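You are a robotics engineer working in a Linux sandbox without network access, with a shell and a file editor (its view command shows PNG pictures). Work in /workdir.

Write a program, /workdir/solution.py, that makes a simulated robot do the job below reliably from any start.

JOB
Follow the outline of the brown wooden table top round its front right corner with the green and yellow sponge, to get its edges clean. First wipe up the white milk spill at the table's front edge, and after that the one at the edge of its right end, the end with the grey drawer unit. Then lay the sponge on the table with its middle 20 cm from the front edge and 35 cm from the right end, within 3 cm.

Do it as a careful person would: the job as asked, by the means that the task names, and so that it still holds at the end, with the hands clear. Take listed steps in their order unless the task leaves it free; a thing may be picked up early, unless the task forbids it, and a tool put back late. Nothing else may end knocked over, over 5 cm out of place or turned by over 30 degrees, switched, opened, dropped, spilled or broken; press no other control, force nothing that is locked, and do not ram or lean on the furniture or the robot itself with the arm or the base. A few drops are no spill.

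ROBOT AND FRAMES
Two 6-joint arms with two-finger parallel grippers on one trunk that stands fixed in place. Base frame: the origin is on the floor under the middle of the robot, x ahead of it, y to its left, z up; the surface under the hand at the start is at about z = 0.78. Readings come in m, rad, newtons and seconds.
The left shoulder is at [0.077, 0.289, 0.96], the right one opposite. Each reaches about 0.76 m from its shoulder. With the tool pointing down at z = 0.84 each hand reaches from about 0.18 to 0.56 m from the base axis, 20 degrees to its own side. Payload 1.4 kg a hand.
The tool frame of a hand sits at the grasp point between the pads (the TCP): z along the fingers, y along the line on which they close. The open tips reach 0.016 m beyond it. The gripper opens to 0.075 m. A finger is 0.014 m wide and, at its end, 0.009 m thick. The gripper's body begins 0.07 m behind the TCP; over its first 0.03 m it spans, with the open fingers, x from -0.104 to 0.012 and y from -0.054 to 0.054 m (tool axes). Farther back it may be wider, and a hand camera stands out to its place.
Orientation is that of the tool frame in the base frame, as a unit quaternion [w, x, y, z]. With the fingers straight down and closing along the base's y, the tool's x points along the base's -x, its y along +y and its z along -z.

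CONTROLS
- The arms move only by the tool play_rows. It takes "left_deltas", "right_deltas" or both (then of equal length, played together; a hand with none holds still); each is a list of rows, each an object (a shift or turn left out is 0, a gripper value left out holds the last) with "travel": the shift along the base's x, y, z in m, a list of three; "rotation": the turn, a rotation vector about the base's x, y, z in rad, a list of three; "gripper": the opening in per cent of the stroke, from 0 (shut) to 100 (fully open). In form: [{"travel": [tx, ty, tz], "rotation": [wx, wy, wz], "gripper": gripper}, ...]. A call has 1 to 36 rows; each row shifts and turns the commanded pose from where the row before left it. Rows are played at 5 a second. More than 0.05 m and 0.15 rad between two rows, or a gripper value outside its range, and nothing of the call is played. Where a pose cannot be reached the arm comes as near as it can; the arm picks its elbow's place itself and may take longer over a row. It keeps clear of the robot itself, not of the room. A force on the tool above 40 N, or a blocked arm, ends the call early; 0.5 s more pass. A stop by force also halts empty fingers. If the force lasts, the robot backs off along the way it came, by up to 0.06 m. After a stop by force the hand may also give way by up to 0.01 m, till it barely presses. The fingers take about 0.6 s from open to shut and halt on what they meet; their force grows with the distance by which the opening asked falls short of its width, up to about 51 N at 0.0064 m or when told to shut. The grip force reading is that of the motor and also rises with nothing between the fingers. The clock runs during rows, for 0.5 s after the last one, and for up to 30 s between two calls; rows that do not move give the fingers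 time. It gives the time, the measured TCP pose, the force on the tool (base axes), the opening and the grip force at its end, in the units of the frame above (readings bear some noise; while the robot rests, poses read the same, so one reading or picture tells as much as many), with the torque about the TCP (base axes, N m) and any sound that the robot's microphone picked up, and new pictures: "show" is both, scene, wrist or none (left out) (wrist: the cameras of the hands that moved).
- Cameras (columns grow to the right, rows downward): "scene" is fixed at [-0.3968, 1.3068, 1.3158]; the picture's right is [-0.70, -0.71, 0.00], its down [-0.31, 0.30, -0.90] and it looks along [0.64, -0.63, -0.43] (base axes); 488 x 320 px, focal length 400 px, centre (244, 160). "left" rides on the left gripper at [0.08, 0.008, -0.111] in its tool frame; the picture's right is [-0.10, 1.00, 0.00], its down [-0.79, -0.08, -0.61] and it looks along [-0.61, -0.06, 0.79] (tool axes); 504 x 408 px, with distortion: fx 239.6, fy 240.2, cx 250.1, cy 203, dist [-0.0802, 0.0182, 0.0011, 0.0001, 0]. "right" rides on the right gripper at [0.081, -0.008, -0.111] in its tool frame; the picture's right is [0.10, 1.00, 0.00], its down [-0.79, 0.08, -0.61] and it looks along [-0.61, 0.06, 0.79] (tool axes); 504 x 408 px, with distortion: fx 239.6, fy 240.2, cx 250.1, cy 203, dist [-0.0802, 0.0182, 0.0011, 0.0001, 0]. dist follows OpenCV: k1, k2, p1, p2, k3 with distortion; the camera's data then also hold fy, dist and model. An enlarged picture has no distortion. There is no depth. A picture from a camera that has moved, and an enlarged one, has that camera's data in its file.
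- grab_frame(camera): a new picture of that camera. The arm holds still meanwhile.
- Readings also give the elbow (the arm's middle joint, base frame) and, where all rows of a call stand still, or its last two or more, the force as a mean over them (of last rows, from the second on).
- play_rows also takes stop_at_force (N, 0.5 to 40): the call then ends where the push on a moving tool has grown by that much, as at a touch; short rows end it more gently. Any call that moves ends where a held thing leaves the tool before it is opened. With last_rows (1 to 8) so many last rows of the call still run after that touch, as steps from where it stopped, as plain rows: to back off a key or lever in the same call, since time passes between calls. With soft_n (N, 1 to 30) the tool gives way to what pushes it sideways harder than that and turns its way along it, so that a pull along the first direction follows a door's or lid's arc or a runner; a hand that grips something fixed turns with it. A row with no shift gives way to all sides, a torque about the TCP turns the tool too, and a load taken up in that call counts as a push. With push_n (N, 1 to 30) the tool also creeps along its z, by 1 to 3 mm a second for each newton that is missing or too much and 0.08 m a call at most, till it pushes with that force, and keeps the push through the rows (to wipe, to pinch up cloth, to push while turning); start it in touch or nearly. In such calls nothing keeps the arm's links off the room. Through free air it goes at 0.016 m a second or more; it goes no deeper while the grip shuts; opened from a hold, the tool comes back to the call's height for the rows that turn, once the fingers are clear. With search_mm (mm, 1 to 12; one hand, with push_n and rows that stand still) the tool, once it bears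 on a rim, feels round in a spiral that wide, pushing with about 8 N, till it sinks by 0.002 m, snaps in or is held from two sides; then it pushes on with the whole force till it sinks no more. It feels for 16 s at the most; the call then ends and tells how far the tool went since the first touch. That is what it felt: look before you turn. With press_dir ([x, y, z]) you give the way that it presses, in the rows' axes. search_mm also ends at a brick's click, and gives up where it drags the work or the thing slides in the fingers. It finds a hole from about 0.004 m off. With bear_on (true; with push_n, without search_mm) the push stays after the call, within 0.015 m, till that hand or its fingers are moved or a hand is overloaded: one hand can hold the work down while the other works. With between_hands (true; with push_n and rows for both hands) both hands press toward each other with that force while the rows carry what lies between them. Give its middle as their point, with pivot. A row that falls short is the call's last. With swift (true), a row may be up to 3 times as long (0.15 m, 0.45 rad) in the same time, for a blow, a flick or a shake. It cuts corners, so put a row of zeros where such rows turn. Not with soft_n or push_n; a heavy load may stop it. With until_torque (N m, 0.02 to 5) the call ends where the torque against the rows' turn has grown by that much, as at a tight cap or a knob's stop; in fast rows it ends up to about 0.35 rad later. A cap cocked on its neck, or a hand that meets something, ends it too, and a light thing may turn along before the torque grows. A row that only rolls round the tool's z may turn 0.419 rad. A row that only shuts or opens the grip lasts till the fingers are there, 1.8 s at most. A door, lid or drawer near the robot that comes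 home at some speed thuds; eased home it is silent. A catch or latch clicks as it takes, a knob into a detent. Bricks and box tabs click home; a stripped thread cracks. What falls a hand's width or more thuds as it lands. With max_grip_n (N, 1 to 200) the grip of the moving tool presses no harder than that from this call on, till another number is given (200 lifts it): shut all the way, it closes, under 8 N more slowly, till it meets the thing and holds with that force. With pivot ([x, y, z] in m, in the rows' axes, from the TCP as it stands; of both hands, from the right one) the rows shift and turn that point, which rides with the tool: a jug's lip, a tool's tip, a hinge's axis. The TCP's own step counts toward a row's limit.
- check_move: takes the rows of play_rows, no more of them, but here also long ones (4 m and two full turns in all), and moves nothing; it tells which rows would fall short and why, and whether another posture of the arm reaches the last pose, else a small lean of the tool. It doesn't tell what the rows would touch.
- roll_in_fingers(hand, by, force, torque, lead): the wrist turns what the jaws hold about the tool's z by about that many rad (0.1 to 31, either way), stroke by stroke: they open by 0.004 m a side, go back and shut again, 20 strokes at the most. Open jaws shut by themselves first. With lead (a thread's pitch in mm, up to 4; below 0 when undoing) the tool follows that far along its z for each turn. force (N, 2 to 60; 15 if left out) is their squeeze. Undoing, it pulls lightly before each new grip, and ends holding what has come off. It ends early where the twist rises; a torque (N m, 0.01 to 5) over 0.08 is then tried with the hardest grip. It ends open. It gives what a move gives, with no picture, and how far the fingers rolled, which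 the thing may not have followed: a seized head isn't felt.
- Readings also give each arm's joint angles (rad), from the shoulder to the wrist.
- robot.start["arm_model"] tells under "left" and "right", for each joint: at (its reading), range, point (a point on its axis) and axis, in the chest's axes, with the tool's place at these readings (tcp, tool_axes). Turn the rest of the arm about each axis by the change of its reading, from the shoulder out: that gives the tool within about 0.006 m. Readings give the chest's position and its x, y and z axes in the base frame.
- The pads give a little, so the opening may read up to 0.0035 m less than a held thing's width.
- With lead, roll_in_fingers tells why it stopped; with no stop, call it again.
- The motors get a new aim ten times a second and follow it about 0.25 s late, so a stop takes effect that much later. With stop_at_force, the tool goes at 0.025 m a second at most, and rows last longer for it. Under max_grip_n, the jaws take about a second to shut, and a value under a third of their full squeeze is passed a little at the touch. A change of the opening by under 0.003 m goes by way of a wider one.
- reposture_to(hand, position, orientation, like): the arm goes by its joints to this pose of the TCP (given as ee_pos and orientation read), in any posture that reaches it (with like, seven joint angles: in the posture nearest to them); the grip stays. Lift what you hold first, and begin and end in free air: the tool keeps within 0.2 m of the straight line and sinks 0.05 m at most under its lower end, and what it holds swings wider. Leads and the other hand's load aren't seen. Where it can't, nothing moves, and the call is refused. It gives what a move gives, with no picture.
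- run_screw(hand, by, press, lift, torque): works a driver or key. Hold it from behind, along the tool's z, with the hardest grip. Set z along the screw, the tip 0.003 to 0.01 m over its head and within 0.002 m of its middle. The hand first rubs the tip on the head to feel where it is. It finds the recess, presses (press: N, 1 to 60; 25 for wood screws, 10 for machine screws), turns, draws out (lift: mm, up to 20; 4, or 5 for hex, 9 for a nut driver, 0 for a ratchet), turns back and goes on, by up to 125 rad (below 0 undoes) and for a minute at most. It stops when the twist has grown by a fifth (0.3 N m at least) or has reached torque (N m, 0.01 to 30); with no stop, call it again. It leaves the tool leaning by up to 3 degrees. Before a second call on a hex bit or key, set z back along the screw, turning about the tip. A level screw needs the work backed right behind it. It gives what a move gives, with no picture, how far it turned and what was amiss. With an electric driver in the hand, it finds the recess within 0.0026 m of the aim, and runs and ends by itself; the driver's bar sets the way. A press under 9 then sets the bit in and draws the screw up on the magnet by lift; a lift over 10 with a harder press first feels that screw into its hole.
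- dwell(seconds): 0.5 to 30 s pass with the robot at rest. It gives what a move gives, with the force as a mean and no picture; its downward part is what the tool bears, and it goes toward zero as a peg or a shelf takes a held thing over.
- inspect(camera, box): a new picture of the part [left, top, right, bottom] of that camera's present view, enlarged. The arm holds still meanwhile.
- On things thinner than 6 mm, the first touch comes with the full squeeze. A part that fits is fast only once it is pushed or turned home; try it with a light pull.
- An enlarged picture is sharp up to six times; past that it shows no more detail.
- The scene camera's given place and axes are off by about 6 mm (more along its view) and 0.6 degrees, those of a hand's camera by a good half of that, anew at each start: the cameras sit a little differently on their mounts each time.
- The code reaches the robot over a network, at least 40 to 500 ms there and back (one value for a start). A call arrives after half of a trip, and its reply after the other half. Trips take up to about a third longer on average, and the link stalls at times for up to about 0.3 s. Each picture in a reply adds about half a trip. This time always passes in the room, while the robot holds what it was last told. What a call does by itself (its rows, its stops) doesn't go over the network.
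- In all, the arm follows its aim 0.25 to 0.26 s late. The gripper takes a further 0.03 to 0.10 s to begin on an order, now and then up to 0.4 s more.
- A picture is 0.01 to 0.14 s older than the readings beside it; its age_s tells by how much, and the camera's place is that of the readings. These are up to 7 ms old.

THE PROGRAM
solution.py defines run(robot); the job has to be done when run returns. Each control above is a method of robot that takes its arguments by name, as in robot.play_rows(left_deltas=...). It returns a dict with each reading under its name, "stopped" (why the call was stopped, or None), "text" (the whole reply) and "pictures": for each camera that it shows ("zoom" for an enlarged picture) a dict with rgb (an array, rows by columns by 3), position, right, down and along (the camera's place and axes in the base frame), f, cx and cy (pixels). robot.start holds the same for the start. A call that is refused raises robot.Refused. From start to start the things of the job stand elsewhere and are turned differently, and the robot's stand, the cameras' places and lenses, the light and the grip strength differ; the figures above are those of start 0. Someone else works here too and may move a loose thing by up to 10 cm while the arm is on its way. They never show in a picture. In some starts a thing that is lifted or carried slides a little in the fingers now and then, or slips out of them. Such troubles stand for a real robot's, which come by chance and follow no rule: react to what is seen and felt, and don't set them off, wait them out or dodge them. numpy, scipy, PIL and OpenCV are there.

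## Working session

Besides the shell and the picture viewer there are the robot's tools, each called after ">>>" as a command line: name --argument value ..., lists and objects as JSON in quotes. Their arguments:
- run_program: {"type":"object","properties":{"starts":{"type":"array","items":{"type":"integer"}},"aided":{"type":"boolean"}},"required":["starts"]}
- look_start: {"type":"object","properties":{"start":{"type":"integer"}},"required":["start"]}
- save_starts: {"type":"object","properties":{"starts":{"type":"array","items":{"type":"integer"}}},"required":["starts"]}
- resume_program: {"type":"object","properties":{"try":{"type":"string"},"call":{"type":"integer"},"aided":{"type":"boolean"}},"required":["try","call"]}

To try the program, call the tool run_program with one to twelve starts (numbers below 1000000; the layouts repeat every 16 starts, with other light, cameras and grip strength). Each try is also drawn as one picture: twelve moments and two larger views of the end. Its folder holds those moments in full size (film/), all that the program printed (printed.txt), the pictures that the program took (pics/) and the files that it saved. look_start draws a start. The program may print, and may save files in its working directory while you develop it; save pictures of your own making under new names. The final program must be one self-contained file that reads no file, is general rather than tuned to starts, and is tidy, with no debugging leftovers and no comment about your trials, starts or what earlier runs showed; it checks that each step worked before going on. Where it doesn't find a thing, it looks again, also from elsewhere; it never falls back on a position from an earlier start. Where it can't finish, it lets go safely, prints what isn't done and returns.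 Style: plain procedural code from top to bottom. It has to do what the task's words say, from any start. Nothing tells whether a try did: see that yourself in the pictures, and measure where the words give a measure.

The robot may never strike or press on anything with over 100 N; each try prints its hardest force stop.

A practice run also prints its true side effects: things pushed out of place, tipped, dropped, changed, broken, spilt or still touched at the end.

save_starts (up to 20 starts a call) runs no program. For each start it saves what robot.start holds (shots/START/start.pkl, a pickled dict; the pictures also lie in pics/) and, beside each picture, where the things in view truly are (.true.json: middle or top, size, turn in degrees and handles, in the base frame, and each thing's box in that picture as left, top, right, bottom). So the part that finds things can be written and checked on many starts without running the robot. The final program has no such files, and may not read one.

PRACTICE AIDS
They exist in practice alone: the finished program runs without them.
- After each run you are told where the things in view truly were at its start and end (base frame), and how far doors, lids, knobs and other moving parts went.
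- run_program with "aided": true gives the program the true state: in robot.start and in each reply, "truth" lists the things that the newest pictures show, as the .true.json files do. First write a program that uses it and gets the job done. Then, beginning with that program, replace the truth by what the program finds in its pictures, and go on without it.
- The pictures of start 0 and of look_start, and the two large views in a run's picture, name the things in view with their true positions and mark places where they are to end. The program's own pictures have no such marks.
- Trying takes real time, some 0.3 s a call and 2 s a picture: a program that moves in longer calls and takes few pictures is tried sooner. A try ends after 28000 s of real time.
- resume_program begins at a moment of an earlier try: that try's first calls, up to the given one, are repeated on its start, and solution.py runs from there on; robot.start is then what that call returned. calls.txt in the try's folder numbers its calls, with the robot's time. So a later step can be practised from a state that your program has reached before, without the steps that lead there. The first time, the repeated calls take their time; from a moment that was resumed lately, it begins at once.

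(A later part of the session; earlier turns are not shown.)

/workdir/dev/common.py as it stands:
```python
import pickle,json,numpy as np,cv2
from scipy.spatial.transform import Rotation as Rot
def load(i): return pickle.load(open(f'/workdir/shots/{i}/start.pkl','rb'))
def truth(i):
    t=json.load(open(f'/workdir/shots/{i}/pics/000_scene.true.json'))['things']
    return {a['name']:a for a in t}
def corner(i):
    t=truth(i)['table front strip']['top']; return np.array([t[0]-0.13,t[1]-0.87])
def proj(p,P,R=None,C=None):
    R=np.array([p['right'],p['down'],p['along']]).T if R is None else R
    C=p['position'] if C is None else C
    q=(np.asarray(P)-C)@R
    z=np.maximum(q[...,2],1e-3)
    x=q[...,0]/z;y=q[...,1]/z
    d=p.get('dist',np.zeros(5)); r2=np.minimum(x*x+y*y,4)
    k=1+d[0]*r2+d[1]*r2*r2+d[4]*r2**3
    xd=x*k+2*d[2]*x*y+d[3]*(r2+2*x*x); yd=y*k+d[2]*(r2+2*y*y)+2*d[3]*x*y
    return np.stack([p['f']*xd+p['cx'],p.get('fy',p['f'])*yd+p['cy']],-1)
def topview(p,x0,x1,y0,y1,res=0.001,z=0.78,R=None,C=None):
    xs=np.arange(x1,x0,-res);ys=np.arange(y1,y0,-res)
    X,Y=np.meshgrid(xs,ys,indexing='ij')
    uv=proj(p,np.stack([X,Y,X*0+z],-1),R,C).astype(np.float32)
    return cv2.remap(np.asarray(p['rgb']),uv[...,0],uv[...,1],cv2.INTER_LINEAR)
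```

>>> run_program --starts '[0,5,16,21]' --aided true

```text
start 0: the program ran to its end; ended at 42 s after 20 calls; force stops 0; side effects: sponge was laid on the spill, not wiped over it; picture: runs/003_start0/film.png
truly, at the start (base frame, m): sponge middle [0.34, 0.246, 0.796]; table front strip top [0.407, 0.55, 0.78], turned -90.0 degrees; parcel scale tare button middle [0.576, -0.25, 0.844], slid to -0.0 (shut 0.0, open 0.002); parcel scale middle [0.695, -0.19, 0.97], turned -90.0 degrees
truly, at the end (base frame, m): sponge middle [0.34, 0.246, 0.796]; table front strip top [0.407, 0.55, 0.78], turned -90.0 degrees; parcel scale tare button middle [0.576, -0.25, 0.844], slid to -0.0 (shut 0.0, open 0.002); rubber stamp middle [0.66, -0.46, 0.909], turned -80.0 degrees
truly, parts that move: parcel scale tare button slides from 0 (shut) to 2 (open) mm: -0 at the start, -0 to -0 on the way, -0 at the end
go left t 2.9 err mm [ 0.1  2.2 -1.4] deg [0.2 0.2 0.2] F [-4.4, -3.0, -3.7]
view right t 4.0 err mm [ 0.2 -0.6 -4.1] deg [-0.1  0.7  0.1] F [0.3, -1.8, -3.3]
view right t 5.6 err mm [ -2.7 -11.1  -4.2] deg [0.5 1.4 0.3] F [-3.6, -5.4, -5.9]
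view right t 8.0 err mm [ 4.2 -5.7  0.4] deg [-0.5 -0.3 -0.3] F [1.7, 1.6, 2.4]
view right t 10.1 err mm [-4.4  3.5 -1.9] deg [ 0.3 -0.  -0.3] F [-5.2, -4.7, -4.3]
view right t 13.1 err mm [ 3.1  1.7 -2.6] deg [-0.2  0.6  0.9] F [4.1, 2.0, 1.9]
view right t 14.9 err mm [ 1.4 -0.9  7.6] deg [ 1.  -0.8 -1. ] F [1.1, 0.5, 2.8]
view right t 16.8 err mm [-1.7 -0.  -5.8] deg [-0.7  0.8 -0.1] F [3.4, 2.6, 1.1]
view right t 18.6 err mm [-0.9 -0.   4.7] deg [ 0.2 -1.1 -0.2] F [-3.5, -2.9, -1.8]
view right t 21.3 err mm [ 3.2  1.7 -5.9] deg [0.3 0.4 0.7] F [5.1, 2.7, 1.5]
go right t 23.1 err mm [-4.4 -0.2  2.1] deg [ 0.   0.  -0.3] F [-3.9, 3.6, -3.9]
view left t 25.4 err mm [-2.5 -2.   0.4] deg [-0.5  0.3 -0.5] F [-3.7, 1.9, -2.7]
view left t 27.2 err mm [ 0.2 -0.2  0. ] deg [-0.3 -0.6 -0. ] F [-4.1, 7.0, -6.1]
view left t 28.5 err mm [-0.1 32.9 36.2] deg [ -1.5 -10.   13.2] F [-2.3, 4.3, -3.6]
view left t 30.7 err mm [ 2.3 -2.5  0. ] deg [-0.1 -0.1 -1. ] F [2.8, -3.3, 2.9]
view left t 34.1 err mm [-0.1  1.8  0.1] deg [-0.1  0.4  1.1] F [-3.5, 3.3, -2.7]
view left t 36.5 err mm [-0.8  0.2 -2.9] deg [ 0.6  0.7 -1.3] F [4.2, -3.7, 1.8]
view left t 38.4 err mm [ 0.8 -1.6  1.8] deg [-0.9  0.2  0.9] F [3.8, -3.7, 2.5]
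view left t 40.0 err mm [-0.5  2.   3.5] deg [-0.4 -1.1  0.1] F [-5.7, 6.1, -2.8]
view left t 42.2 err mm [ 2.9 -4.3 -0.3] deg [-0.5  0.  -1.3] F [2.2, -2.4, 2.1]
time_s: 42.2
left_ee_pos: [0.2799, 0.1757, 0.9197]
left_orientation: [0.216, 0.01, 0.976, -0.007]
left_contact_force: [2.2, -2.4, 2.1]
left_moment: [-0.02, -0.02, -0.04]
left_gripper_width: 0.0749
left_grip_force: 0.0
left_joint angles: [0.572, -0.258, 0.0, 2.3, 0.717, 1.787, 0.511]
left_elbow: [0.0198, 0.3243, 1.2142]
right_ee_pos: [0.2465, -0.4006, 1.0027]
right_orientation: [0.001, 0.003, 1.0, -0.001]
right_contact_force: [-2.2, 1.5, -1.0]
right_moment: [0.01, -0.02, -0.02]
right_gripper_width: 0.075
right_grip_force: 0.1
right_joint angles: [-0.412, -0.079, 0.0, 1.81, 1.407, 1.571, -0.407]
right_elbow: [0.0616, -0.2997, 1.2212]
left joints allow a turn about the tool's z of: [2.793, -1.571]
chest position: [0.0001, 0.0, 0.9599]
chest axes: [[1.0, 0.0, 0.0], [0.0, 1.0, 0.0], [0.0, 0.0, 1.0]]

start 5: the program ran to its end; ended at 37 s after 20 calls; force stops 0; side effects: sponge was laid on the spill, not wiped over it; picture: runs/003_start5/film.png
truly, at the start (base frame, m): sponge middle [0.563, 0.083, 0.796]; table front strip top [0.457, 0.6, 0.78], turned -90.0 degrees; parcel scale tare button middle [0.626, -0.2, 0.844], slid to -0.0 (shut 0.0, open 0.002)
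truly, at the end (base frame, m): sponge middle [0.563, 0.083, 0.796]; table front strip top [0.457, 0.6, 0.78], turned -90.0 degrees
truly, parts that move: parcel scale tare button slides from 0 (shut) to 2 (open) mm: -0 at the start, -0 to -0 on the way, -0 at the end
go left t 2.7 err mm [-1.8 -1.8 -1.5] deg [0.7 0.1 0.5] F [-2.6, -2.3, -3.7]
view right t 3.9 err mm [-0.2 -1.7  1.6] deg [ 0.5 -0.2  0. ] F [-8.2, -6.3, -4.6]
view right t 5.0 err mm [ -0.9 -75.9 -44.1] deg [ 0.7 10.9  0.3] F [-6.6, -6.5, -4.5]
view right t 6.8 err mm [ 0.9  3.1 -2.6] deg [-1.   0.5 -0.5] F [1.8, 1.0, 0.1]
view right t 8.6 err mm [-16.7 -44.8  -0.2] deg [  0.6  -0.7 -10. ] F [-5.3, -4.2, -2.7]
view right t 10.1 err mm [-15.8 -35.   -2.1] deg [ 0.3 -1.  47.5] F [-0.3, 0.8, 1.1]
view right t 11.6 err mm [-0.1 -3.7  1.9] deg [ 0.3  0.  -0.5] F [-5.7, -3.7, -2.1]
view right t 13.4 err mm [-0.1  2.2 -6.3] deg [-0.6  1.1 -0.5] F [0.6, -0.4, -0.2]
view right t 15.2 err mm [-0.1  1.   9.6] deg [ 1.2 -1.5 -0.3] F [-7.7, -8.2, -2.9]
view right t 17.8 err mm [-0.1  1.4 -8.6] deg [-0.4  1.1  0.6] F [5.9, 2.4, 1.9]
go right t 20.0 err mm [-0.8  1.1  0.4] deg [ 0.3 -0.5 -0.2] F [-4.6, 1.1, -3.9]
view left t 22.1 err mm [ 0.5  0.2 -0.4] deg [-0.5  0.  -0.7] F [-6.0, 2.4, -3.7]
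view left t 24.0 err mm [-1.3  3.4  2.9] deg [-0.8 -0.1  0.1] F [1.2, 0.2, 1.4]
view left t 25.4 err mm [ 0.2 23.  22.7] deg [-0.6 -6.1  8.3] F [-4.1, 4.2, -2.3]
view left t 27.6 err mm [-0.3 -3.9 -3.5] deg [ 0.  -0.1 -1. ] F [8.1, -4.3, 3.7]
view left t 29.4 err mm [-1.9 -1.3 -0.4] deg [-1.  -0.3 56. ] F [-1.6, 1.4, -0.2]
view left t 30.9 err mm [ 2.6 -0.9  4.7] deg [-0.3 -0.1 -0.2] F [4.5, -1.9, 2.4]
view left t 32.7 err mm [-1.9  0.2 -7. ] deg [0.4 0.8 0.1] F [5.6, -2.0, 1.7]
view left t 34.2 err mm [0.9 2.9 3.8] deg [-0.1 -0.9 -0.1] F [-6.0, 4.5, -1.4]
view left t 36.4 err mm [ 3.3 -8.   0.2] deg [-0.4  0.  -0.9] F [6.6, -2.5, 1.8]
time_s: 36.4
left_ee_pos: [0.3303, 0.222, 0.9202]
left_orientation: [0.216, 0.007, 0.976, -0.005]
left_contact_force: [6.6, -2.5, 1.8]
left_moment: [0.01, 0.01, 0.03]
left_gripper_width: 0.0749
left_grip_force: 0.1
left_joint angles: [0.307, -0.161, 0.0, 2.227, 0.656, 1.686, 0.269]
left_elbow: [0.0376, 0.3107, 1.2212]
right_ee_pos: [0.2498, -0.3993, 1.0007]
right_orientation: [0.005, 0.002, 1.0, 0.002]
right_contact_force: [-2.3, -0.1, -1.4]
right_moment: [0.03, -0.01, -0.03]
right_gripper_width: 0.0748
right_grip_force: 0.1
right_joint angles: [-0.407, -0.073, 0.0, 1.812, 1.395, 1.564, -0.405]
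right_elbow: [0.0601, -0.2993, 1.2241]
left joints allow a turn about the tool's z of: [2.443, -1.745]
chest position: [-0.0001, -0.0, 0.96]
chest axes: [[1.0, 0.0, 0.0], [0.0, 1.0, 0.0], [0.0, 0.0, 1.0]]

start 16: the program ran to its end; ended at 45 s after 20 calls; force stops 0; side effects: sponge was laid on the spill, not wiped over it; picture: runs/003_start16/film.png
truly, at the start (base frame, m): sponge middle [0.34, 0.246, 0.796]; table front strip top [0.407, 0.55, 0.78], turned -90.0 degrees; parcel scale tare button middle [0.576, -0.25, 0.844], slid to -0.0 (shut 0.0, open 0.002); parcel scale middle [0.695, -0.19, 0.97], turned -90.0 degrees
truly, at the end (base frame, m): sponge middle [0.34, 0.246, 0.796]; table front strip top [0.407, 0.55, 0.78], turned -90.0 degrees; parcel scale tare button middle [0.576, -0.25, 0.844], slid to -0.0 (shut 0.0, open 0.002); rubber stamp middle [0.66, -0.46, 0.909], turned -80.0 degrees
truly, parts that move: parcel scale tare button slides from 0 (shut) to 2 (open) mm: -0 at the start, -0 to -0 on the way, -0 at the end
go left t 2.9 err mm [-3.  -0.5 -0.2] deg [0.3 0.7 0.5] F [-4.7, -3.0, -3.4]
view right t 4.1 err mm [-1.  -1.9 -4.6] deg [-0.1  0.8  0. ] F [-0.8, -1.5, -3.8]
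view right t 5.9 err mm [ 0.1 -8.2 -1.7] deg [1.  0.4 0.5] F [0.5, -1.8, -1.2]
view right t 8.5 err mm [0.8 0.9 0.1] deg [-0.9 -0.3 -0.2] F [-2.8, 1.9, 0.4]
view right t 10.7 err mm [-0.5 -0.3  0.4] deg [-0.1 -0.1 -0.6] F [-5.0, -4.5, -4.2]
view right t 13.8 err mm [ 0.   1.6 -3.3] deg [0.  0.8 1.1] F [3.1, 1.2, 1.4]
view right t 15.8 err mm [ 2.  -0.5  6.7] deg [ 1.  -0.9 -0.9] F [-1.8, -0.3, 1.3]
view right t 17.8 err mm [-2.3  0.1 -5. ] deg [-0.7  1.2 -0.2] F [4.9, 2.8, 0.9]
view right t 19.9 err mm [ 1.7 -1.4  3.6] deg [ 0.4 -1.2  0. ] F [-6.7, -7.4, -1.7]
view right t 22.7 err mm [1.2 1.6 1.1] deg [0.1 0.  0.2] F [1.2, 2.4, 1.6]
go right t 24.6 err mm [-2.3 -0.4 -3.4] deg [0.5 0.  0.2] F [-4.0, 2.6, -3.9]
view left t 27.0 err mm [-0.5  0.7 -0.5] deg [-0.7  0.  -0.5] F [-3.4, 2.1, -3.0]
view left t 29.0 err mm [ 0.9 -0.7  0.1] deg [-0.4 -0.7 -0.2] F [-0.5, 1.4, -2.2]
view left t 30.1 err mm [ 1.4 44.1 51.4] deg [ -2.1 -13.8  17.8] F [-2.4, 3.6, -4.4]
view left t 32.3 err mm [ 1.2 -1.1  4.6] deg [-0.4 -0.6 -0.8] F [2.0, -1.3, 2.7]
view left t 35.9 err mm [-0.6  1.9 -3.5] deg [ 0.2 -0.2  1.3] F [0.2, -0.1, 1.5]
view left t 38.4 err mm [ 0.1 -1.  -3.9] deg [ 0.9  0.8 -1.5] F [3.9, -2.5, 1.4]
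view left t 40.4 err mm [ 0.  -0.4  1.2] deg [-1.3  0.4  0.7] F [5.4, -4.2, 0.7]
view left t 42.1 err mm [1.5 3.9 3.2] deg [-0.2 -1.3  0. ] F [-1.6, 2.0, 0.5]
view left t 44.5 err mm [ 0.6 -6.3 -0.7] deg [-0.6  0.2 -1. ] F [2.5, -1.9, 0.8]
time_s: 44.5
left_ee_pos: [0.2776, 0.1737, 0.9193]
left_orientation: [0.215, 0.007, 0.977, -0.007]
left_contact_force: [2.5, -1.9, 0.8]
left_moment: [-0.08, -0.01, -0.07]
left_gripper_width: 0.0751
left_grip_force: 0.1
left_joint angles: [0.583, -0.258, 0.0, 2.3, 0.723, 1.789, 0.527]
left_elbow: [0.0223, 0.3255, 1.2163]
right_ee_pos: [0.2484, -0.4011, 0.9974]
right_orientation: [0.002, -0.002, 1.0, 0.003]
right_contact_force: [-2.1, 1.3, -0.9]
right_moment: [0.0, -0.03, -0.03]
right_gripper_width: 0.0751
right_grip_force: 0.0
right_joint angles: [-0.414, -0.072, 0.0, 1.824, 1.388, 1.564, -0.417]
right_elbow: [0.0633, -0.3018, 1.2231]
left joints allow a turn about the tool's z of: [2.793, -1.571]
chest position: [-0.0001, -0.0001, 0.9598]
chest axes: [[1.0, 0.0, 0.0], [0.0, 1.0, 0.0], [0.0, 0.0, 1.0]]

start 21: the program ran to its end; ended at 35 s after 20 calls; force stops 0; side effects: sponge was laid on the spill, not wiped over it; picture: runs/003_start21/film.png
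truly, at the start (base frame, m): sponge middle [0.563, 0.083, 0.796]; table front strip top [0.457, 0.6, 0.78], turned -90.0 degrees
truly, at the end (base frame, m): sponge middle [0.563, 0.083, 0.796]; table front strip top [0.457, 0.6, 0.78], turned -90.0 degrees
truly, parts that move: parcel scale tare button slides from 0 (shut) to 2 (open) mm: -0 at the start, -0 to -0 on the way, -0 at the end
go left t 2.4 err mm [-2.2 -0.7  0.7] deg [0.8 0.2 0.3] F [-3.3, -2.8, -3.0]
view right t 3.7 err mm [-1.2  1.1  2.3] deg [ 0.6 -0.2  0. ] F [-6.8, -6.4, -4.5]
view right t 4.8 err mm [ -0.5 -74.1 -45.3] deg [ 0.7 11.   0.2] F [-0.9, -1.4, -0.9]
view right t 6.8 err mm [ 0.7  0.4 -4.4] deg [-0.9  0.6 -0.3] F [2.6, 1.0, 1.8]
view right t 8.6 err mm [-19.4 -41.7   0.5] deg [  0.7  -0.8 -10. ] F [-3.2, -1.9, -1.6]
view right t 9.9 err mm [-18.  -33.5  -1.2] deg [ 0.2 -1.  47.5] F [-4.7, -2.8, -3.1]
view right t 11.2 err mm [ 3.2 -1.8  4.5] deg [ 0.5 -0.5 -0.2] F [-2.1, -2.5, 0.7]
view right t 12.9 err mm [ 1.3  1.5 -9.3] deg [-0.3  1.3 -0.9] F [5.1, 2.7, 1.0]
view right t 14.7 err mm [-0.1  0.8  9. ] deg [ 0.6 -1.5 -0.1] F [-7.9, -9.1, -3.8]
view right t 17.2 err mm [-1.7 -0.4 -5.9] deg [-0.1  0.8  0.6] F [-0.9, -0.4, 0.2]
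go right t 19.3 err mm [1.1 0.1 0.6] deg [ 0.3 -0.1  0.1] F [-3.3, 2.6, -3.0]
view left t 21.4 err mm [-4.1  3.3 -2.8] deg [-0.7  0.3 -0.6] F [0.1, -0.2, -0.1]
view left t 23.1 err mm [ 4.6 -1.1 -0.2] deg [-0.6 -0.2 -0.1] F [-5.3, 5.8, -6.3]
view left t 24.4 err mm [ 2.5 21.1 23.1] deg [-0.9 -6.4  8.1] F [-6.6, 6.7, -5.1]
view left t 26.5 err mm [ 0.4 -5.  -1.3] deg [ 0.1  0.  -0.9] F [-2.3, 0.0, -1.0]
view left t 28.1 err mm [-1.9 -0.7 -0.1] deg [-0.4 -0.2 62.4] F [-4.9, 2.1, -2.1]
view left t 29.4 err mm [ 4.  -1.2  1.7] deg [-0.2 -0.2 -0.1] F [-4.9, 2.8, 0.0]
view left t 31.2 err mm [-2.5 -1.  -5. ] deg [ 0.4  0.8 -0.1] F [6.9, -2.3, 1.3]
view left t 32.7 err mm [-1.   1.3  3.2] deg [-0.5 -1.   0.5] F [-5.1, 3.9, -1.0]
view left t 34.9 err mm [ 4.3 -3.8 -1.9] deg [-0.3  0.  -1.1] F [4.3, -2.2, 1.9]
time_s: 34.9
left_ee_pos: [0.3313, 0.2262, 0.9181]
left_orientation: [0.216, 0.009, 0.976, -0.005]
left_contact_force: [4.3, -2.2, 1.9]
left_moment: [-0.01, -0.02, 0.02]
left_gripper_width: 0.075
left_grip_force: 0.0
left_joint angles: [0.293, -0.162, 0.0, 2.238, 0.642, 1.681, 0.25]
left_elbow: [0.0395, 0.3068, 1.221]
right_ee_pos: [0.2513, -0.4, 1.0006]
right_orientation: [0.002, -0.001, 1.0, 0.003]
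right_contact_force: [-1.6, 1.1, -0.8]
right_moment: [-0.01, -0.02, -0.01]
right_gripper_width: 0.0748
right_grip_force: 0.0
right_joint angles: [-0.405, -0.061, 0.0, 1.801, 1.4, 1.566, -0.408]
right_elbow: [0.0651, -0.3035, 1.2232]
left joints allow a turn about the tool's z of: [2.443, -1.92]
chest position: [-0.0, 0.0001, 0.9599]
chest axes: [[1.0, 0.0, 0.0], [0.0, 1.0, 0.0], [0.0, 0.0, 1.0]]
```

```bash
cd /workdir; ls runs/003_start5 runs/003_start5/pics | head -30; cat runs/003_start5/calls.txt | cut -c1-250 | head; python3 -c "
import pickle
L=pickle.load(open('runs/003_start5/log.pkl','rb'))
for i in [3,5,6,14,16]: print(i,L[i][1]['text'][:1500],'\n')
print(L[3][1].keys()); print(L[3][1]['truth'])
"
```

```text
runs/003_start5:
calls.txt
film
film.png
log.pkl
pics
printed.txt
solution.py

runs/003_start5/pics:
000_left.json
000_left.png
000_right.json
000_right.png
000_scene.json
000_scene.png
002_right.json
002_right.png
003_right.json
003_right.png
005_right.json
005_right.png
006_right.json
006_right.png
007_right.json
007_right.png
008_right.json
008_right.png
010_right.json
010_right.png
1 2.7 s play_rows
2 3.9 s play_rows
3 5.0 s play_rows
4 6.8 s play_rows
5 8.6 s play_rows
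6 10.1 s play_rows
7 11.6 s play_rows
8 13.4 s play_rows
9 15.2 s play_rows
10 17.8 s play_rows
3 time_s: 5.0
left_ee_pos: [0.2483, 0.4483, 0.9985]
left_orientation: [-0.001, -0.004, 1.0, 0.006]
left_contact_force: [-1.7, -2.4, -2.6]
left_moment: [0.05, 0.0, 0.08]
left_gripper_width: 0.0749
left_grip_force: 0.0
left_joint angles: [-0.562, 0.01, 0.0, 1.742, 1.384, 1.581, -0.555]
left_elbow: [0.0795, 0.3095, 1.2233]
right_ee_pos: [0.3261, -0.0459, 1.0159]
right_orientation: [0.036, -0.002, 0.999, 0.006]
right_contact_force: [-6.6, -6.5, -4.5]
right_moment: [0.1, -0.03, 0.03]
right_gripper_width: 0.0748
right_grip_force: 0.1
right_joint angles: [0.702, 0.482, 0.0, 1.07, 1.527, 1.607, 0.696]
right_elbow: [0.1703, -0.2058, 1.1953]
right hand out of reach, approached as far as the arm can: row 2 (row 2: joint 4 at its end (1 is at the shoulder); short by 0.03 m and 0.052 rad)
right joints allow a turn about the tool's z of: [1.222, -0.175]
chest position: [-0.0001, -0.0, 0.96]
chest axes: [[1.0, 0.0, 0.0], [0.0, 1.0, 0.0], [0.0, 0.0, 1.0]] 

5 time_s: 8.6
left_ee_pos: [0.2485, 0.4482, 0.9987]
left_orientation: [0.0, -0.003, 1.0, 0.006]
left_contact_force: [-3.0, -2.0, -2.3]
left_moment: [0.05, -0.04, 0.01]
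left_gripper_width: 0.0749
left_grip_force: 0.0
left_joint angles: [-0.562, 0.01, 0.0, 1.742, 1.384, 1.581, -0.555]
left_elbow: [0.0795, 0.3095, 1.2233]
right_ee_pos: [0.3703, -0.1148, 0.9998]
right_orientation: [0.007, -0.216, 0.976, 0.003]
right_contact_force: [-5.3, -4.2, -2.7]
right_moment: [0.02, -0.07, -0.07]
right_gripper_width: 0.0748
right_grip_force: 0.1
right_joint angles: [0.525, 0.536, 0.0, 1.061, 1.529, 1.569, 0.089]
right_elbow: [0.1921, -0.2208, 1.1876]
right hand out of reach, approached as far as the arm can: row 5 (row 5: joint 4 at its end (1 is at the shoulder); short by 0.02 m and 0.07 rad)
right joints allow a turn about the tool's z of: [1.92, -2.094]
chest position: [-0.0001, -0.0, 0.96]
chest axes: [[1.0, 0.0, 0.0], [0.0, 1.0, 0.0], [0.0, 0.0, 1.0]] 

6 time_s: 10.1
left_ee_pos: [0.2485, 0.4482, 0.9987]
left_orientation: [0.0, -0.003, 1.0, 0.006]
left_contact_force: [-2.8, -1.4, -2.7]
left_moment: [0.07, -0.02, 0.07]
left_gripper_width: 0.0749
left_grip_force: 0.1
left_joint angles: [-0.562, 0.01, 0.0, 1.742, 1.384, 1.581, -0.555]
left_elbow: [0.0795, 0.3095, 1.2233]
right_ee_pos: [0.3712, -0.105, 0.9979]
right_orientation: [0.007, -0.109, 0.994, 0.005]
right_contact_force: [-0.3, 0.8, 1.1]
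right_moment: [-0.05, 0.03, 0.01]
right_gripper_width: 0.0748
right_grip_force: 0.0
right_joint angles: [0.522, 0.553, 0.0, 1.04, 1.531, 1.567, 0.304]
right_elbow: [0.1969, -0.2201, 1.183]
right hand out of reach, approached as far as the arm can: row 3 (row 3: joint 4 at its end (1 is at the shoulder); short by 0.007 m and 0.122 rad)
right joints allow a turn about the tool's z of: [1.745, -2.443]
chest position: [-0.0001, -0.0, 0.96]
chest axes: [[1.0, 0.0, 0.0], [0.0, 1.0, 0.0], [0.0, 0.0, 1.0]] 

14 time_s: 25.4
left_ee_pos: [0.3272, 0.053, 1.0227]
left_orientation: [0.053, 0.102, 0.993, 0.004]
left_contact_force: [-4.1, 4.2, -2.3]
left_moment: [0.02, -0.01, 0.06]
left_gripper_width: 0.0749
left_grip_force: 0.0
left_joint angles: [0.717, 0.473, 0.0, 1.052, 1.534, 1.639, 0.511]
left_elbow: [0.1657, 0.2082, 1.1957]
left hand out of reach, approached as far as the arm can: row 3 (row 3: joint 4 at its end (1 is at the shoulder); short by 0.01 m and 0.052 rad)
right_ee_pos: [0.2494, -0.3993, 1.0005]
right_orientation: [0.004, 0.002, 1.0, 0.002]
right_contact_force: [-2.1, 0.3, -1.3]
right_moment: [0.0, -0.03, -0.01]
right_gripper_width: 0.0748
right_grip_force: 0.1
right_joint angles: [-0.408, -0.073, 0.0, 1.813, 1.395, 1.564, -0.405]
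right_elbow: [0.0591, -0.3019, 1.221]
left joints allow a turn about the tool's z of: [0.349, -1.571]
chest position: [-0.0001, -0.0, 0.96]
chest axes: [[1.0, 0.0, 0.0], [0.0, 1.0, 0.0], [0.0, 0.0, 1.0]] 

16 time_s: 29.4
left_ee_pos: [0.3851, 0.1287, 0.9996]
left_orientation: [0.006, -0.052, 0.999, -0.006]
left_contact_force: [-1.6, 1.4, -0.2]
left_moment: [0.01, -0.03, 0.05]
left_gripper_width: 0.0749
left_grip_force: 0.1
left_joint angles: [0.422, 0.534, 0.0, 1.065, 1.527, 1.566, 0.525]
left_elbow: [0.2006, 0.2377, 1.1868]
left hand out of reach, approached as far as the arm can: row 5 (row 5: joint 4 at its end (1 is at the shoulder); short by 0.002 m and 0.052 rad)
right_ee_pos: [0.2495, -0.3993, 1.0006]
right_orientation: [0.005, 0.002, 1.0, 0.002]
right_contact_force: [-2.2, 1.0, -0.7]
right_moment: [0.03, -0.05, -0.01]
right_gripper_width: 0.0748
right_grip_force: 0.0
right_joint angles: [-0.408, -0.073, 0.0, 1.813, 1.395, 1.564, -0.405]
right_elbow: [0.0591, -0.3019, 1.221]
left joints allow a turn about the tool's z of: [0.175, -1.571]
chest position: [-0.0001, -0.0, 0.96]
chest axes: [[1.0, 0.0, 0.0], [0.0, 1.0, 0.0], [0.0, 0.0, 1.0]] 

dict_keys(['stopped', 'text', 'time_s', 'left_ee_pos', 'left_orientation', 'left_contact_force', 'left_moment', 'left_gripper_width', 'left_grip_force', 'left_joint angles', 'left_elbow', 'right_ee_pos', 'right_orientation', 'right_contact_force', 'right_moment', 'right_gripper_width', 'right_grip_force', 'right_joint angles', 'right_elbow', 'right hand out of reach, approached as far as the arm can', "right joints allow a turn about the tool's z of", 'chest position', 'chest axes', 'truth', 'pictures'])
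[{'name': 'sponge', 'centre': [0.563, 0.083, 0.796], 'corners': [[0.613, 0.062, 0.783], [0.563, 0.137, 0.797], [0.513, 0.104, 0.783], [0.563, 0.029, 0.783]], 'top_z': 0.812}, {'name': 'table front strip', 'top': [0.457, 0.6, 0.78], 'size': [1.2, 0.23], 'yaw': -90.0}]
```

View /workdir/runs/003_start0/film.png

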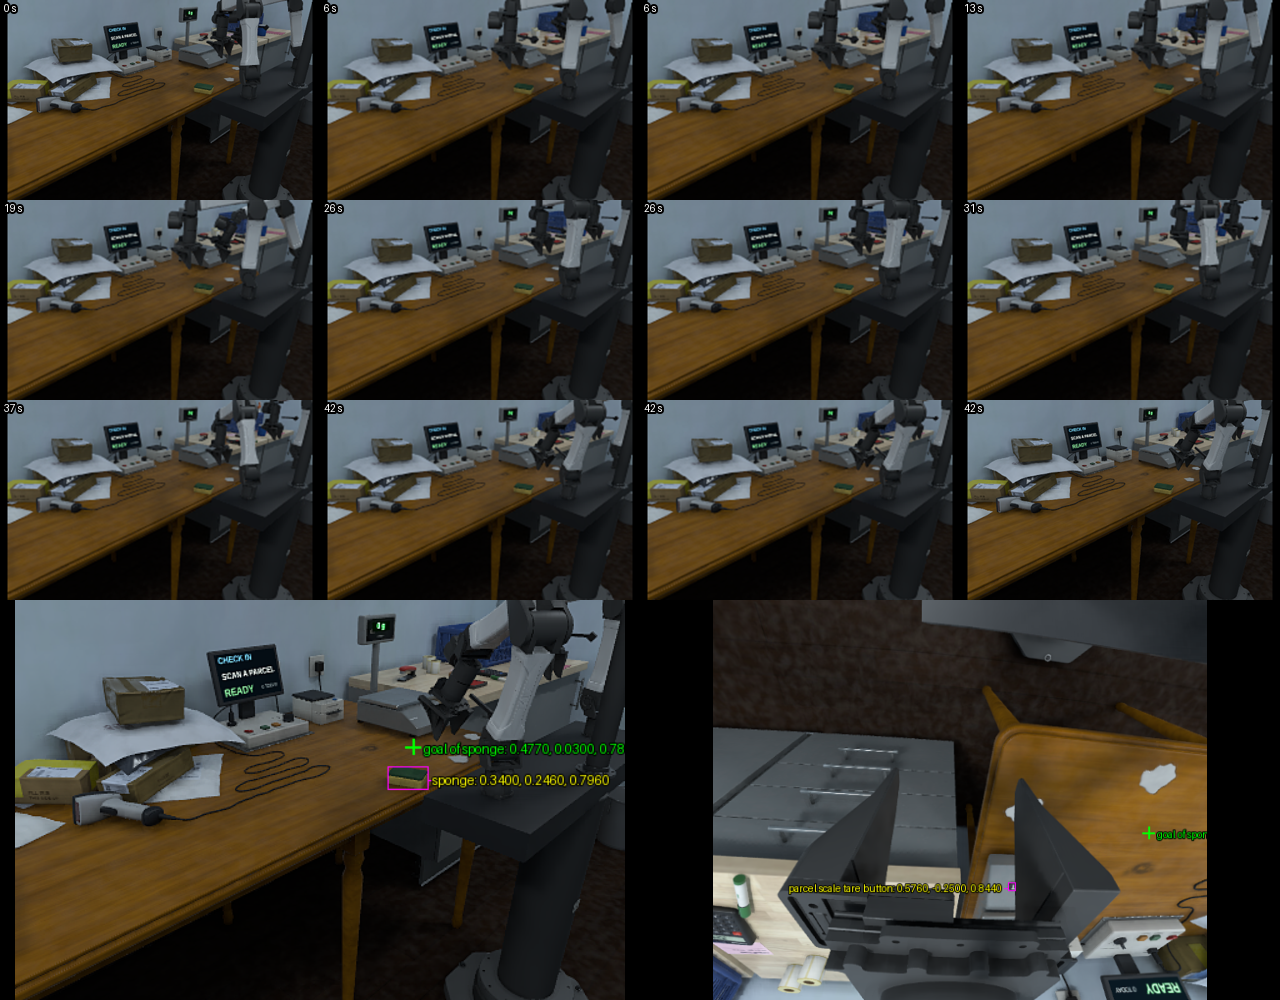

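```bash
cd /workdir/dev; python3 -c "
from common import *
L=pickle.load(open('../runs/003_start0/log.pkl','rb'))
ims=[np.asarray(p['rgb'])[:,:,::-1] for t,r in L if t=='view' for c,p in r['pictures'].items()]
print(len(ims))
cv2.imwrite('a.png',np.vstack([np.hstack(ims[r*3:r*3+3]) for r in range(3)]))
cv2.imwrite('b.png',cv2.resize(ims[5][:260],None,fx=3,fy=3,interpolation=cv2.INTER_CUBIC))
"
```

```text
18
```

View /workdir/dev/a.png

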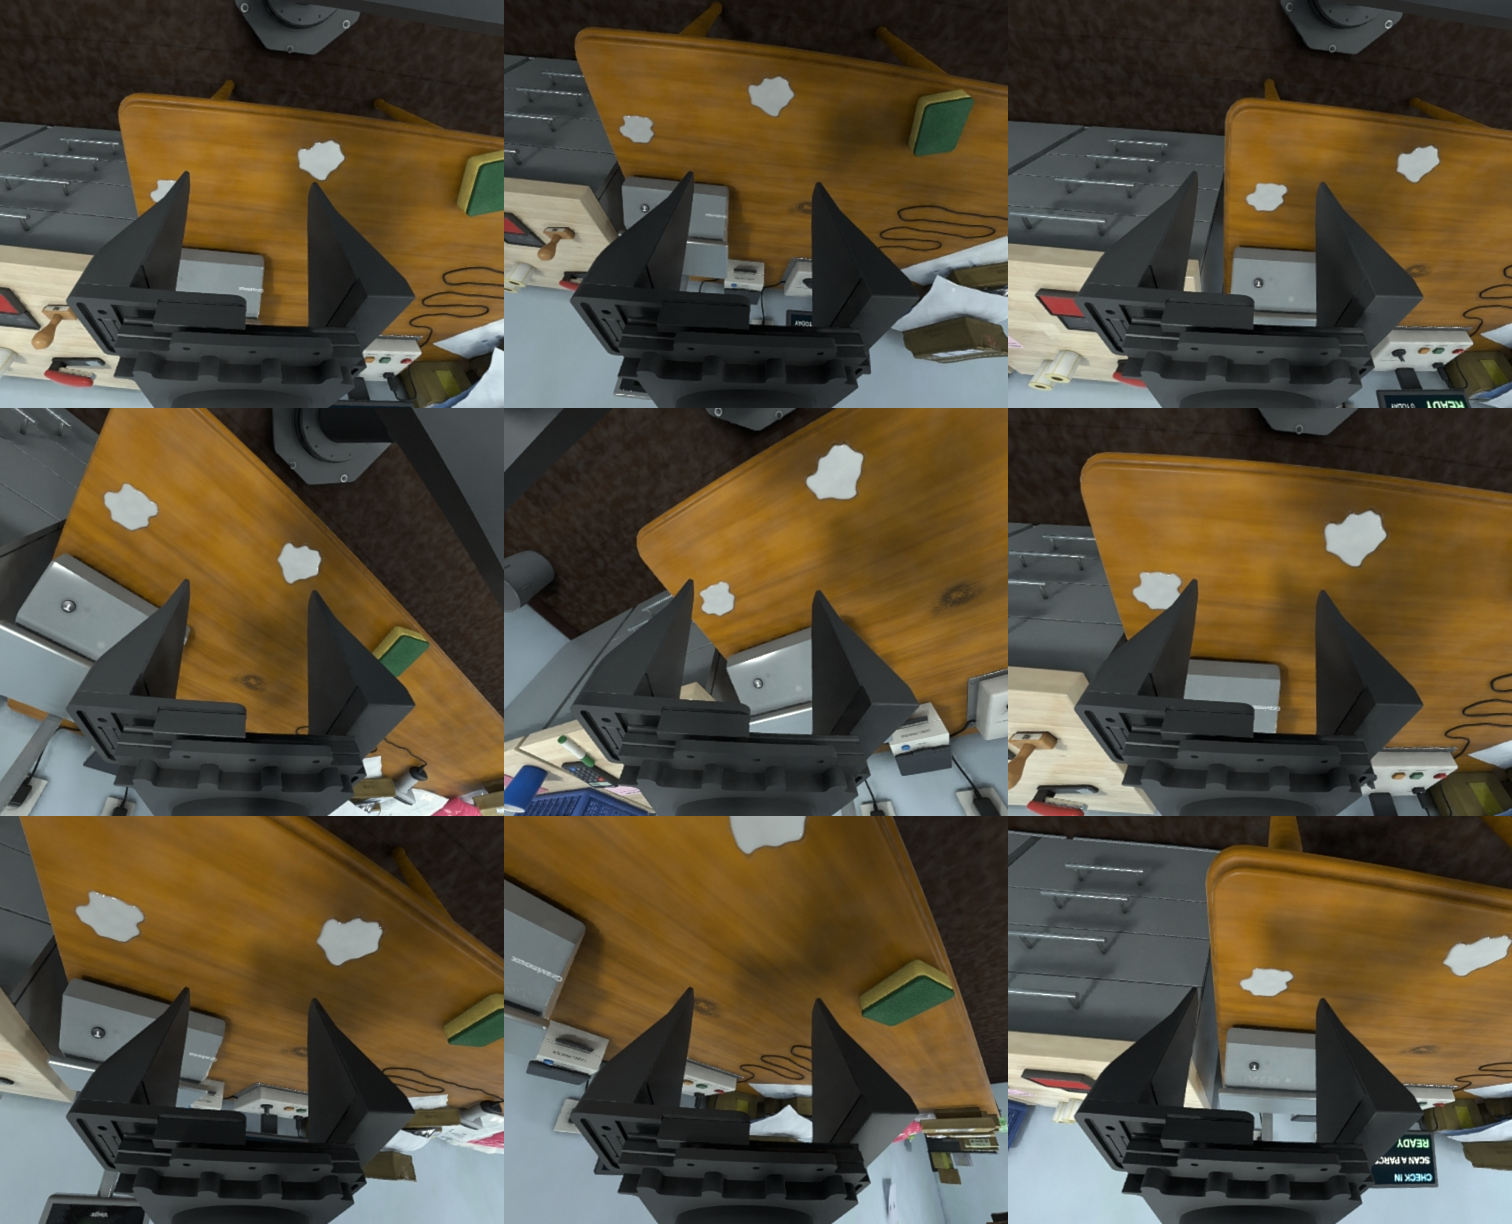

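View /workdir/dev/b.png

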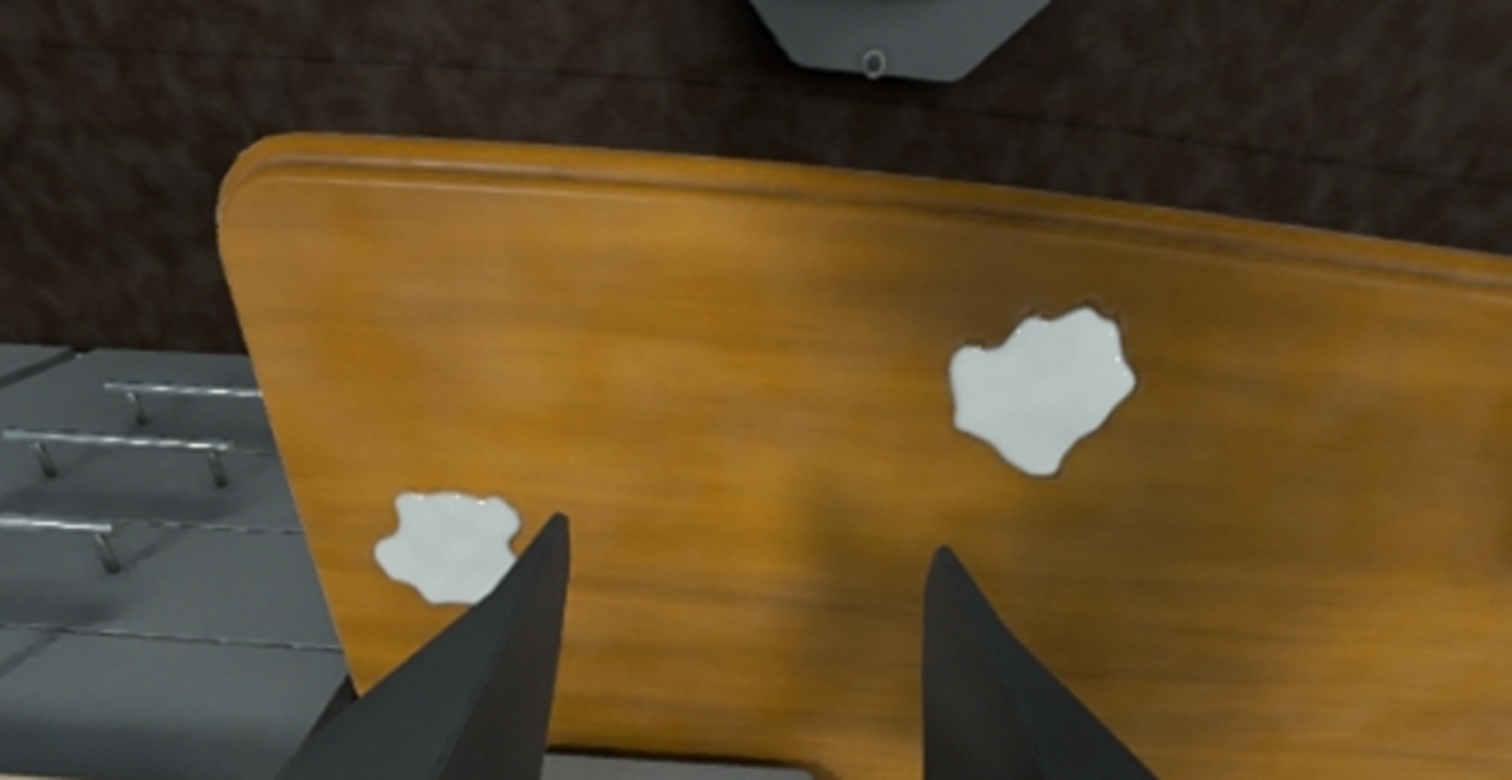

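```bash
cd /workdir/dev; cat > seg.py <<'E'
import numpy as np,cv2
def balance(p):
    im=cv2.GaussianBlur(np.asarray(p['rgb']).astype(np.float32),(0,0),0.7)
    h,w=im.shape[:2]
    grey=np.median(im[int(.86*h):int(.97*h),int(.38*w):int(.62*w)].reshape(-1,3),0)
    return im*(grey.mean()/grey),grey
E
python3 -c "
from common import *; from seg import *
np.set_printoptions(precision=2,suppress=True)
ims=[]
for i in range(16):
  s=load(i)
  for c in ['left','right']:
    im,g=balance(s['pictures'][c])
    r,gg,b=im.transpose(2,0,1)
    wood=(r-b>0.55*r)&(r>40)
    green=(gg>1.2*r)&(gg>1.05*b)&(gg>25)
    print(i,c,g,'wood',np.median(im[wood],0),'floor',np.median(im[40:70,20:80].reshape(-1,3),0),'green',np.median(im[green],0) if green.sum()>200 else None)
    if i in (0,4,10,12): ims.append(np.clip(im,0,255).astype(np.uint8)[:,:,::-1])
cv2.imwrite('a.png',np.vstack([np.hstack(ims[r*4:r*4+4]) for r in range(2)]))
"
```

```text
0 left [32.88 38.39 42.02] wood [124.25  79.05  27.42] floor [36.15 26.88 21.76] green [56.11 88.75 60.64]
0 right [45.28 49.02 49.74] wood [148.09  97.5   36.26] floor [44.43 33.99 27.73] green [59.73 87.51 64.03]
1 left [46.09 48.4  48.3 ] wood [128.51  84.15  29.24] floor [43.66 33.08 27.08] green [56.36 90.46 62.77]
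1 right [39.97 41.59 43.05] wood [146.3   96.44  34.32] floor [40.9  31.19 25.16] green [ 66.02 103.53  71.77]
2 left [36.   38.56 40.81] wood [126.5   81.83  28.52] floor [84.07 82.73 82.53] green None
2 right [35.82 37.85 41.49] wood [146.05  94.86  34.62] floor [39.93 28.91 23.11] green [57.83 90.07 62.1 ]
3 left [39.45 41.17 42.93] wood [132.15  86.52  30.52] floor [82.47 81.78 81.51] green [55.52 88.29 60.94]
3 right [36.76 41.99 47.46] wood [134.23  85.06  30.93] floor [34.38 25.08 20.16] green [59.15 92.08 62.85]
4 left [34.09 36.79 39.11] wood [111.11  70.74  23.27] floor [32.25 24.98 20.75] green None
4 right [35.59 40.23 43.65] wood [150.89  95.98  34.01] floor [34.59 25.08 20.  ] green [60.57 92.01 65.07]
5 left [39.39 40.17 40.96] wood [127.57  83.63  29.29] floor [39.8  29.26 23.29] green [49.76 80.08 56.14]
5 right [38.13 40.32 41.84] wood [140.02  90.94  33.68] floor [38.48 28.42 22.63] green None
6 left [37.71 40.9  41.89] wood [121.38  77.84  26.61] floor [32.   22.97 18.13] green [41.11 66.33 45.62]
6 right [35.47 37.97 40.8 ] wood [128.41  82.02  29.14] floor [30.28 21.97 17.45] green [51.2  76.08 56.22]
7 left [45.03 47.82 49.93] wood [139.87  90.85  31.98] floor [41.16 30.59 24.88] green [53.88 84.8  58.84]
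7 right [37.21 39.74 41.3 ] wood [127.09  82.4   29.61] floor [35.82 26.48 21.16] green [53.58 85.06 59.4 ]
8 left [43.64 46.67 50.37] wood [146.35  95.71  34.96] floor [80.38 79.67 79.92] green None
8 right [37.9  39.35 41.9 ] wood [156.91 102.47  37.64] floor [48.78 36.87 29.9 ] green [ 69.25 108.08  74.84]
9 left [41.28 43.55 46.1 ] wood [143.03  93.12  32.42] floor [42.1  31.14 25.31] green None
9 right [54.65 57.66 61.47] wood [150.4   97.36  35.73] floor [37.98 28.33 23.04] green [ 70.69 110.08  76.71]
10 left [49.28 36.04 30.85] wood [119.89  83.06  27.87] floor [34.17 24.17 17.77] green None
10 right [45.77 47.19 49.23] wood [150.96  97.97  36.02] floor [39.62 29.09 23.26] green [ 78.84 103.68  91.93]
11 left [47.91 52.16 56.  ] wood [154.94 101.63  36.84] floor [42.39 32.35 27.06] green [48.12 77.74 54.35]
11 right [27.43 31.08 35.  ] wood [121.34  76.69  26.52] floor [30.79 22.19 17.62] green [37.2  61.73 41.69]
12 left [30.87 33.44 37.42] wood [103.25  66.64  22.31] floor [85.76 55.55 20.25] green [36.02 59.88 40.83]
12 right [22.51 28.38 32.39] wood [136.19  83.26  29.98] floor [39.21 28.31 22.88] green [48.44 72.8  50.65]
13 left [37.31 39.62 41.82] wood [125.65  81.19  28.35] floor [41.81 30.65 24.5 ] green [56.07 88.54 61.38]
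13 right [29.82 32.64 34.27] wood [144.39  93.09  33.96] floor [41.87 30.31 24.07] green [ 67.13 102.49  70.69]
14 left [44.8  48.32 51.37] wood [149.07  96.41  34.89] floor [50.53 37.54 30.39] green [65.33 97.58 68.65]
14 right [33.36 36.36 39.48] wood [129.4   83.16  29.32] floor [35.28 25.83 20.68] green [54.85 86.37 59.51]
15 left [41.33 45.23 48.26] wood [128.18  83.33  30.05] floor [75.71 74.95 75.24] green None
15 right [38.72 41.15 43.14] wood [135.85  88.52  30.98] floor [36.14 26.91 21.59] green [60.75 95.72 66.57]
```

>>> save_starts --starts '[100,101,102,103,104,105,106,107,108,109,110,111,112,113,114,115,116,117,118,119]'

```text
shots/100: start.pkl, pics/000_scene.true.json, pics/000_right.true.json, pics/000_left.true.json
shots/101: start.pkl, pics/000_scene.true.json, pics/000_right.true.json, pics/000_left.true.json
shots/102: start.pkl, pics/000_scene.true.json, pics/000_right.true.json, pics/000_left.true.json
shots/103: start.pkl, pics/000_scene.true.json, pics/000_right.true.json, pics/000_left.true.json
shots/104: start.pkl, pics/000_scene.true.json, pics/000_right.true.json, pics/000_left.true.json
shots/105: start.pkl, pics/000_scene.true.json, pics/000_right.true.json, pics/000_left.true.json
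shots/106: start.pkl, pics/000_scene.true.json, pics/000_right.true.json, pics/000_left.true.json
shots/107: start.pkl, pics/000_scene.true.json, pics/000_right.true.json, pics/000_left.true.json
shots/108: start.pkl, pics/000_scene.true.json, pics/000_right.true.json, pics/000_left.true.json
shots/109: start.pkl, pics/000_scene.true.json, pics/000_right.true.json, pics/000_left.true.json
shots/110: start.pkl, pics/000_scene.true.json, pics/000_right.true.json, pics/000_left.true.json
shots/111: start.pkl, pics/000_scene.true.json, pics/000_right.true.json, pics/000_left.true.json
shots/112: start.pkl, pics/000_scene.true.json, pics/000_right.true.json, pics/000_left.true.json
shots/113: start.pkl, pics/000_scene.true.json, pics/000_right.true.json, pics/000_left.true.json
shots/114: start.pkl, pics/000_scene.true.json, pics/000_right.true.json, pics/000_left.true.json
shots/115: start.pkl, pics/000_scene.true.json, pics/000_right.true.json, pics/000_left.true.json
shots/116: start.pkl, pics/000_scene.true.json, pics/000_right.true.json, pics/000_left.true.json
shots/117: start.pkl, pics/000_scene.true.json, pics/000_right.true.json, pics/000_left.true.json
shots/118: start.pkl, pics/000_scene.true.json, pics/000_right.true.json, pics/000_left.true.json
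shots/119: start.pkl, pics/000_scene.true.json, pics/000_right.true.json, pics/000_left.true.json
```

>>> save_starts --starts '[120,121,122,123,124,125,126,127,128,129,130,131,132,133,134,135,136,137,138,139]'

```text
shots/120: start.pkl, pics/000_scene.true.json, pics/000_right.true.json, pics/000_left.true.json
shots/121: start.pkl, pics/000_scene.true.json, pics/000_right.true.json, pics/000_left.true.json
shots/122: start.pkl, pics/000_scene.true.json, pics/000_right.true.json, pics/000_left.true.json
shots/123: start.pkl, pics/000_scene.true.json, pics/000_right.true.json, pics/000_left.true.json
shots/124: start.pkl, pics/000_scene.true.json, pics/000_right.true.json, pics/000_left.true.json
shots/125: start.pkl, pics/000_scene.true.json, pics/000_right.true.json, pics/000_left.true.json
shots/126: start.pkl, pics/000_scene.true.json, pics/000_right.true.json, pics/000_left.true.json
shots/127: start.pkl, pics/000_scene.true.json, pics/000_right.true.json, pics/000_left.true.json
shots/128: start.pkl, pics/000_scene.true.json, pics/000_right.true.json, pics/000_left.true.json
shots/129: start.pkl, pics/000_scene.true.json, pics/000_right.true.json, pics/000_left.true.json
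shots/130: start.pkl, pics/000_scene.true.json, pics/000_right.true.json, pics/000_left.true.json
shots/131: start.pkl, pics/000_scene.true.json, pics/000_right.true.json, pics/000_left.true.json
shots/132: start.pkl, pics/000_scene.true.json, pics/000_right.true.json, pics/000_left.true.json
shots/133: start.pkl, pics/000_scene.true.json, pics/000_right.true.json, pics/000_left.true.json
shots/134: start.pkl, pics/000_scene.true.json, pics/000_right.true.json, pics/000_left.true.json
shots/135: start.pkl, pics/000_scene.true.json, pics/000_right.true.json, pics/000_left.true.json
shots/136: start.pkl, pics/000_scene.true.json, pics/000_right.true.json, pics/000_left.true.json
shots/137: start.pkl, pics/000_scene.true.json, pics/000_right.true.json, pics/000_left.true.json
shots/138: start.pkl, pics/000_scene.true.json, pics/000_right.true.json, pics/000_left.true.json
shots/139: start.pkl, pics/000_scene.true.json, pics/000_right.true.json, pics/000_left.true.json
```

>>> save_starts --starts '[140,141,142,143,144,145,146,147,148,149,150,151,152,153,154,155,156,157,158,159]'

```text
shots/140: start.pkl, pics/000_scene.true.json, pics/000_right.true.json, pics/000_left.true.json
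shots/141: start.pkl, pics/000_scene.true.json, pics/000_right.true.json, pics/000_left.true.json
shots/142: start.pkl, pics/000_scene.true.json, pics/000_right.true.json, pics/000_left.true.json
shots/143: start.pkl, pics/000_scene.true.json, pics/000_right.true.json, pics/000_left.true.json
shots/144: start.pkl, pics/000_scene.true.json, pics/000_right.true.json, pics/000_left.true.json
shots/145: start.pkl, pics/000_scene.true.json, pics/000_right.true.json, pics/000_left.true.json
shots/146: start.pkl, pics/000_scene.true.json, pics/000_right.true.json, pics/000_left.true.json
shots/147: start.pkl, pics/000_scene.true.json, pics/000_right.true.json, pics/000_left.true.json
shots/148: start.pkl, pics/000_scene.true.json, pics/000_right.true.json, pics/000_left.true.json
shots/149: start.pkl, pics/000_scene.true.json, pics/000_right.true.json, pics/000_left.true.json
shots/150: start.pkl, pics/000_scene.true.json, pics/000_right.true.json, pics/000_left.true.json
shots/151: start.pkl, pics/000_scene.true.json, pics/000_right.true.json, pics/000_left.true.json
shots/152: start.pkl, pics/000_scene.true.json, pics/000_right.true.json, pics/000_left.true.json
shots/153: start.pkl, pics/000_scene.true.json, pics/000_right.true.json, pics/000_left.true.json
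shots/154: start.pkl, pics/000_scene.true.json, pics/000_right.true.json, pics/000_left.true.json
shots/155: start.pkl, pics/000_scene.true.json, pics/000_right.true.json, pics/000_left.true.json
shots/156: start.pkl, pics/000_scene.true.json, pics/000_right.true.json, pics/000_left.true.json
shots/157: start.pkl, pics/000_scene.true.json, pics/000_right.true.json, pics/000_left.true.json
shots/158: start.pkl, pics/000_scene.true.json, pics/000_right.true.json, pics/000_left.true.json
shots/159: start.pkl, pics/000_scene.true.json, pics/000_right.true.json, pics/000_left.true.json
```

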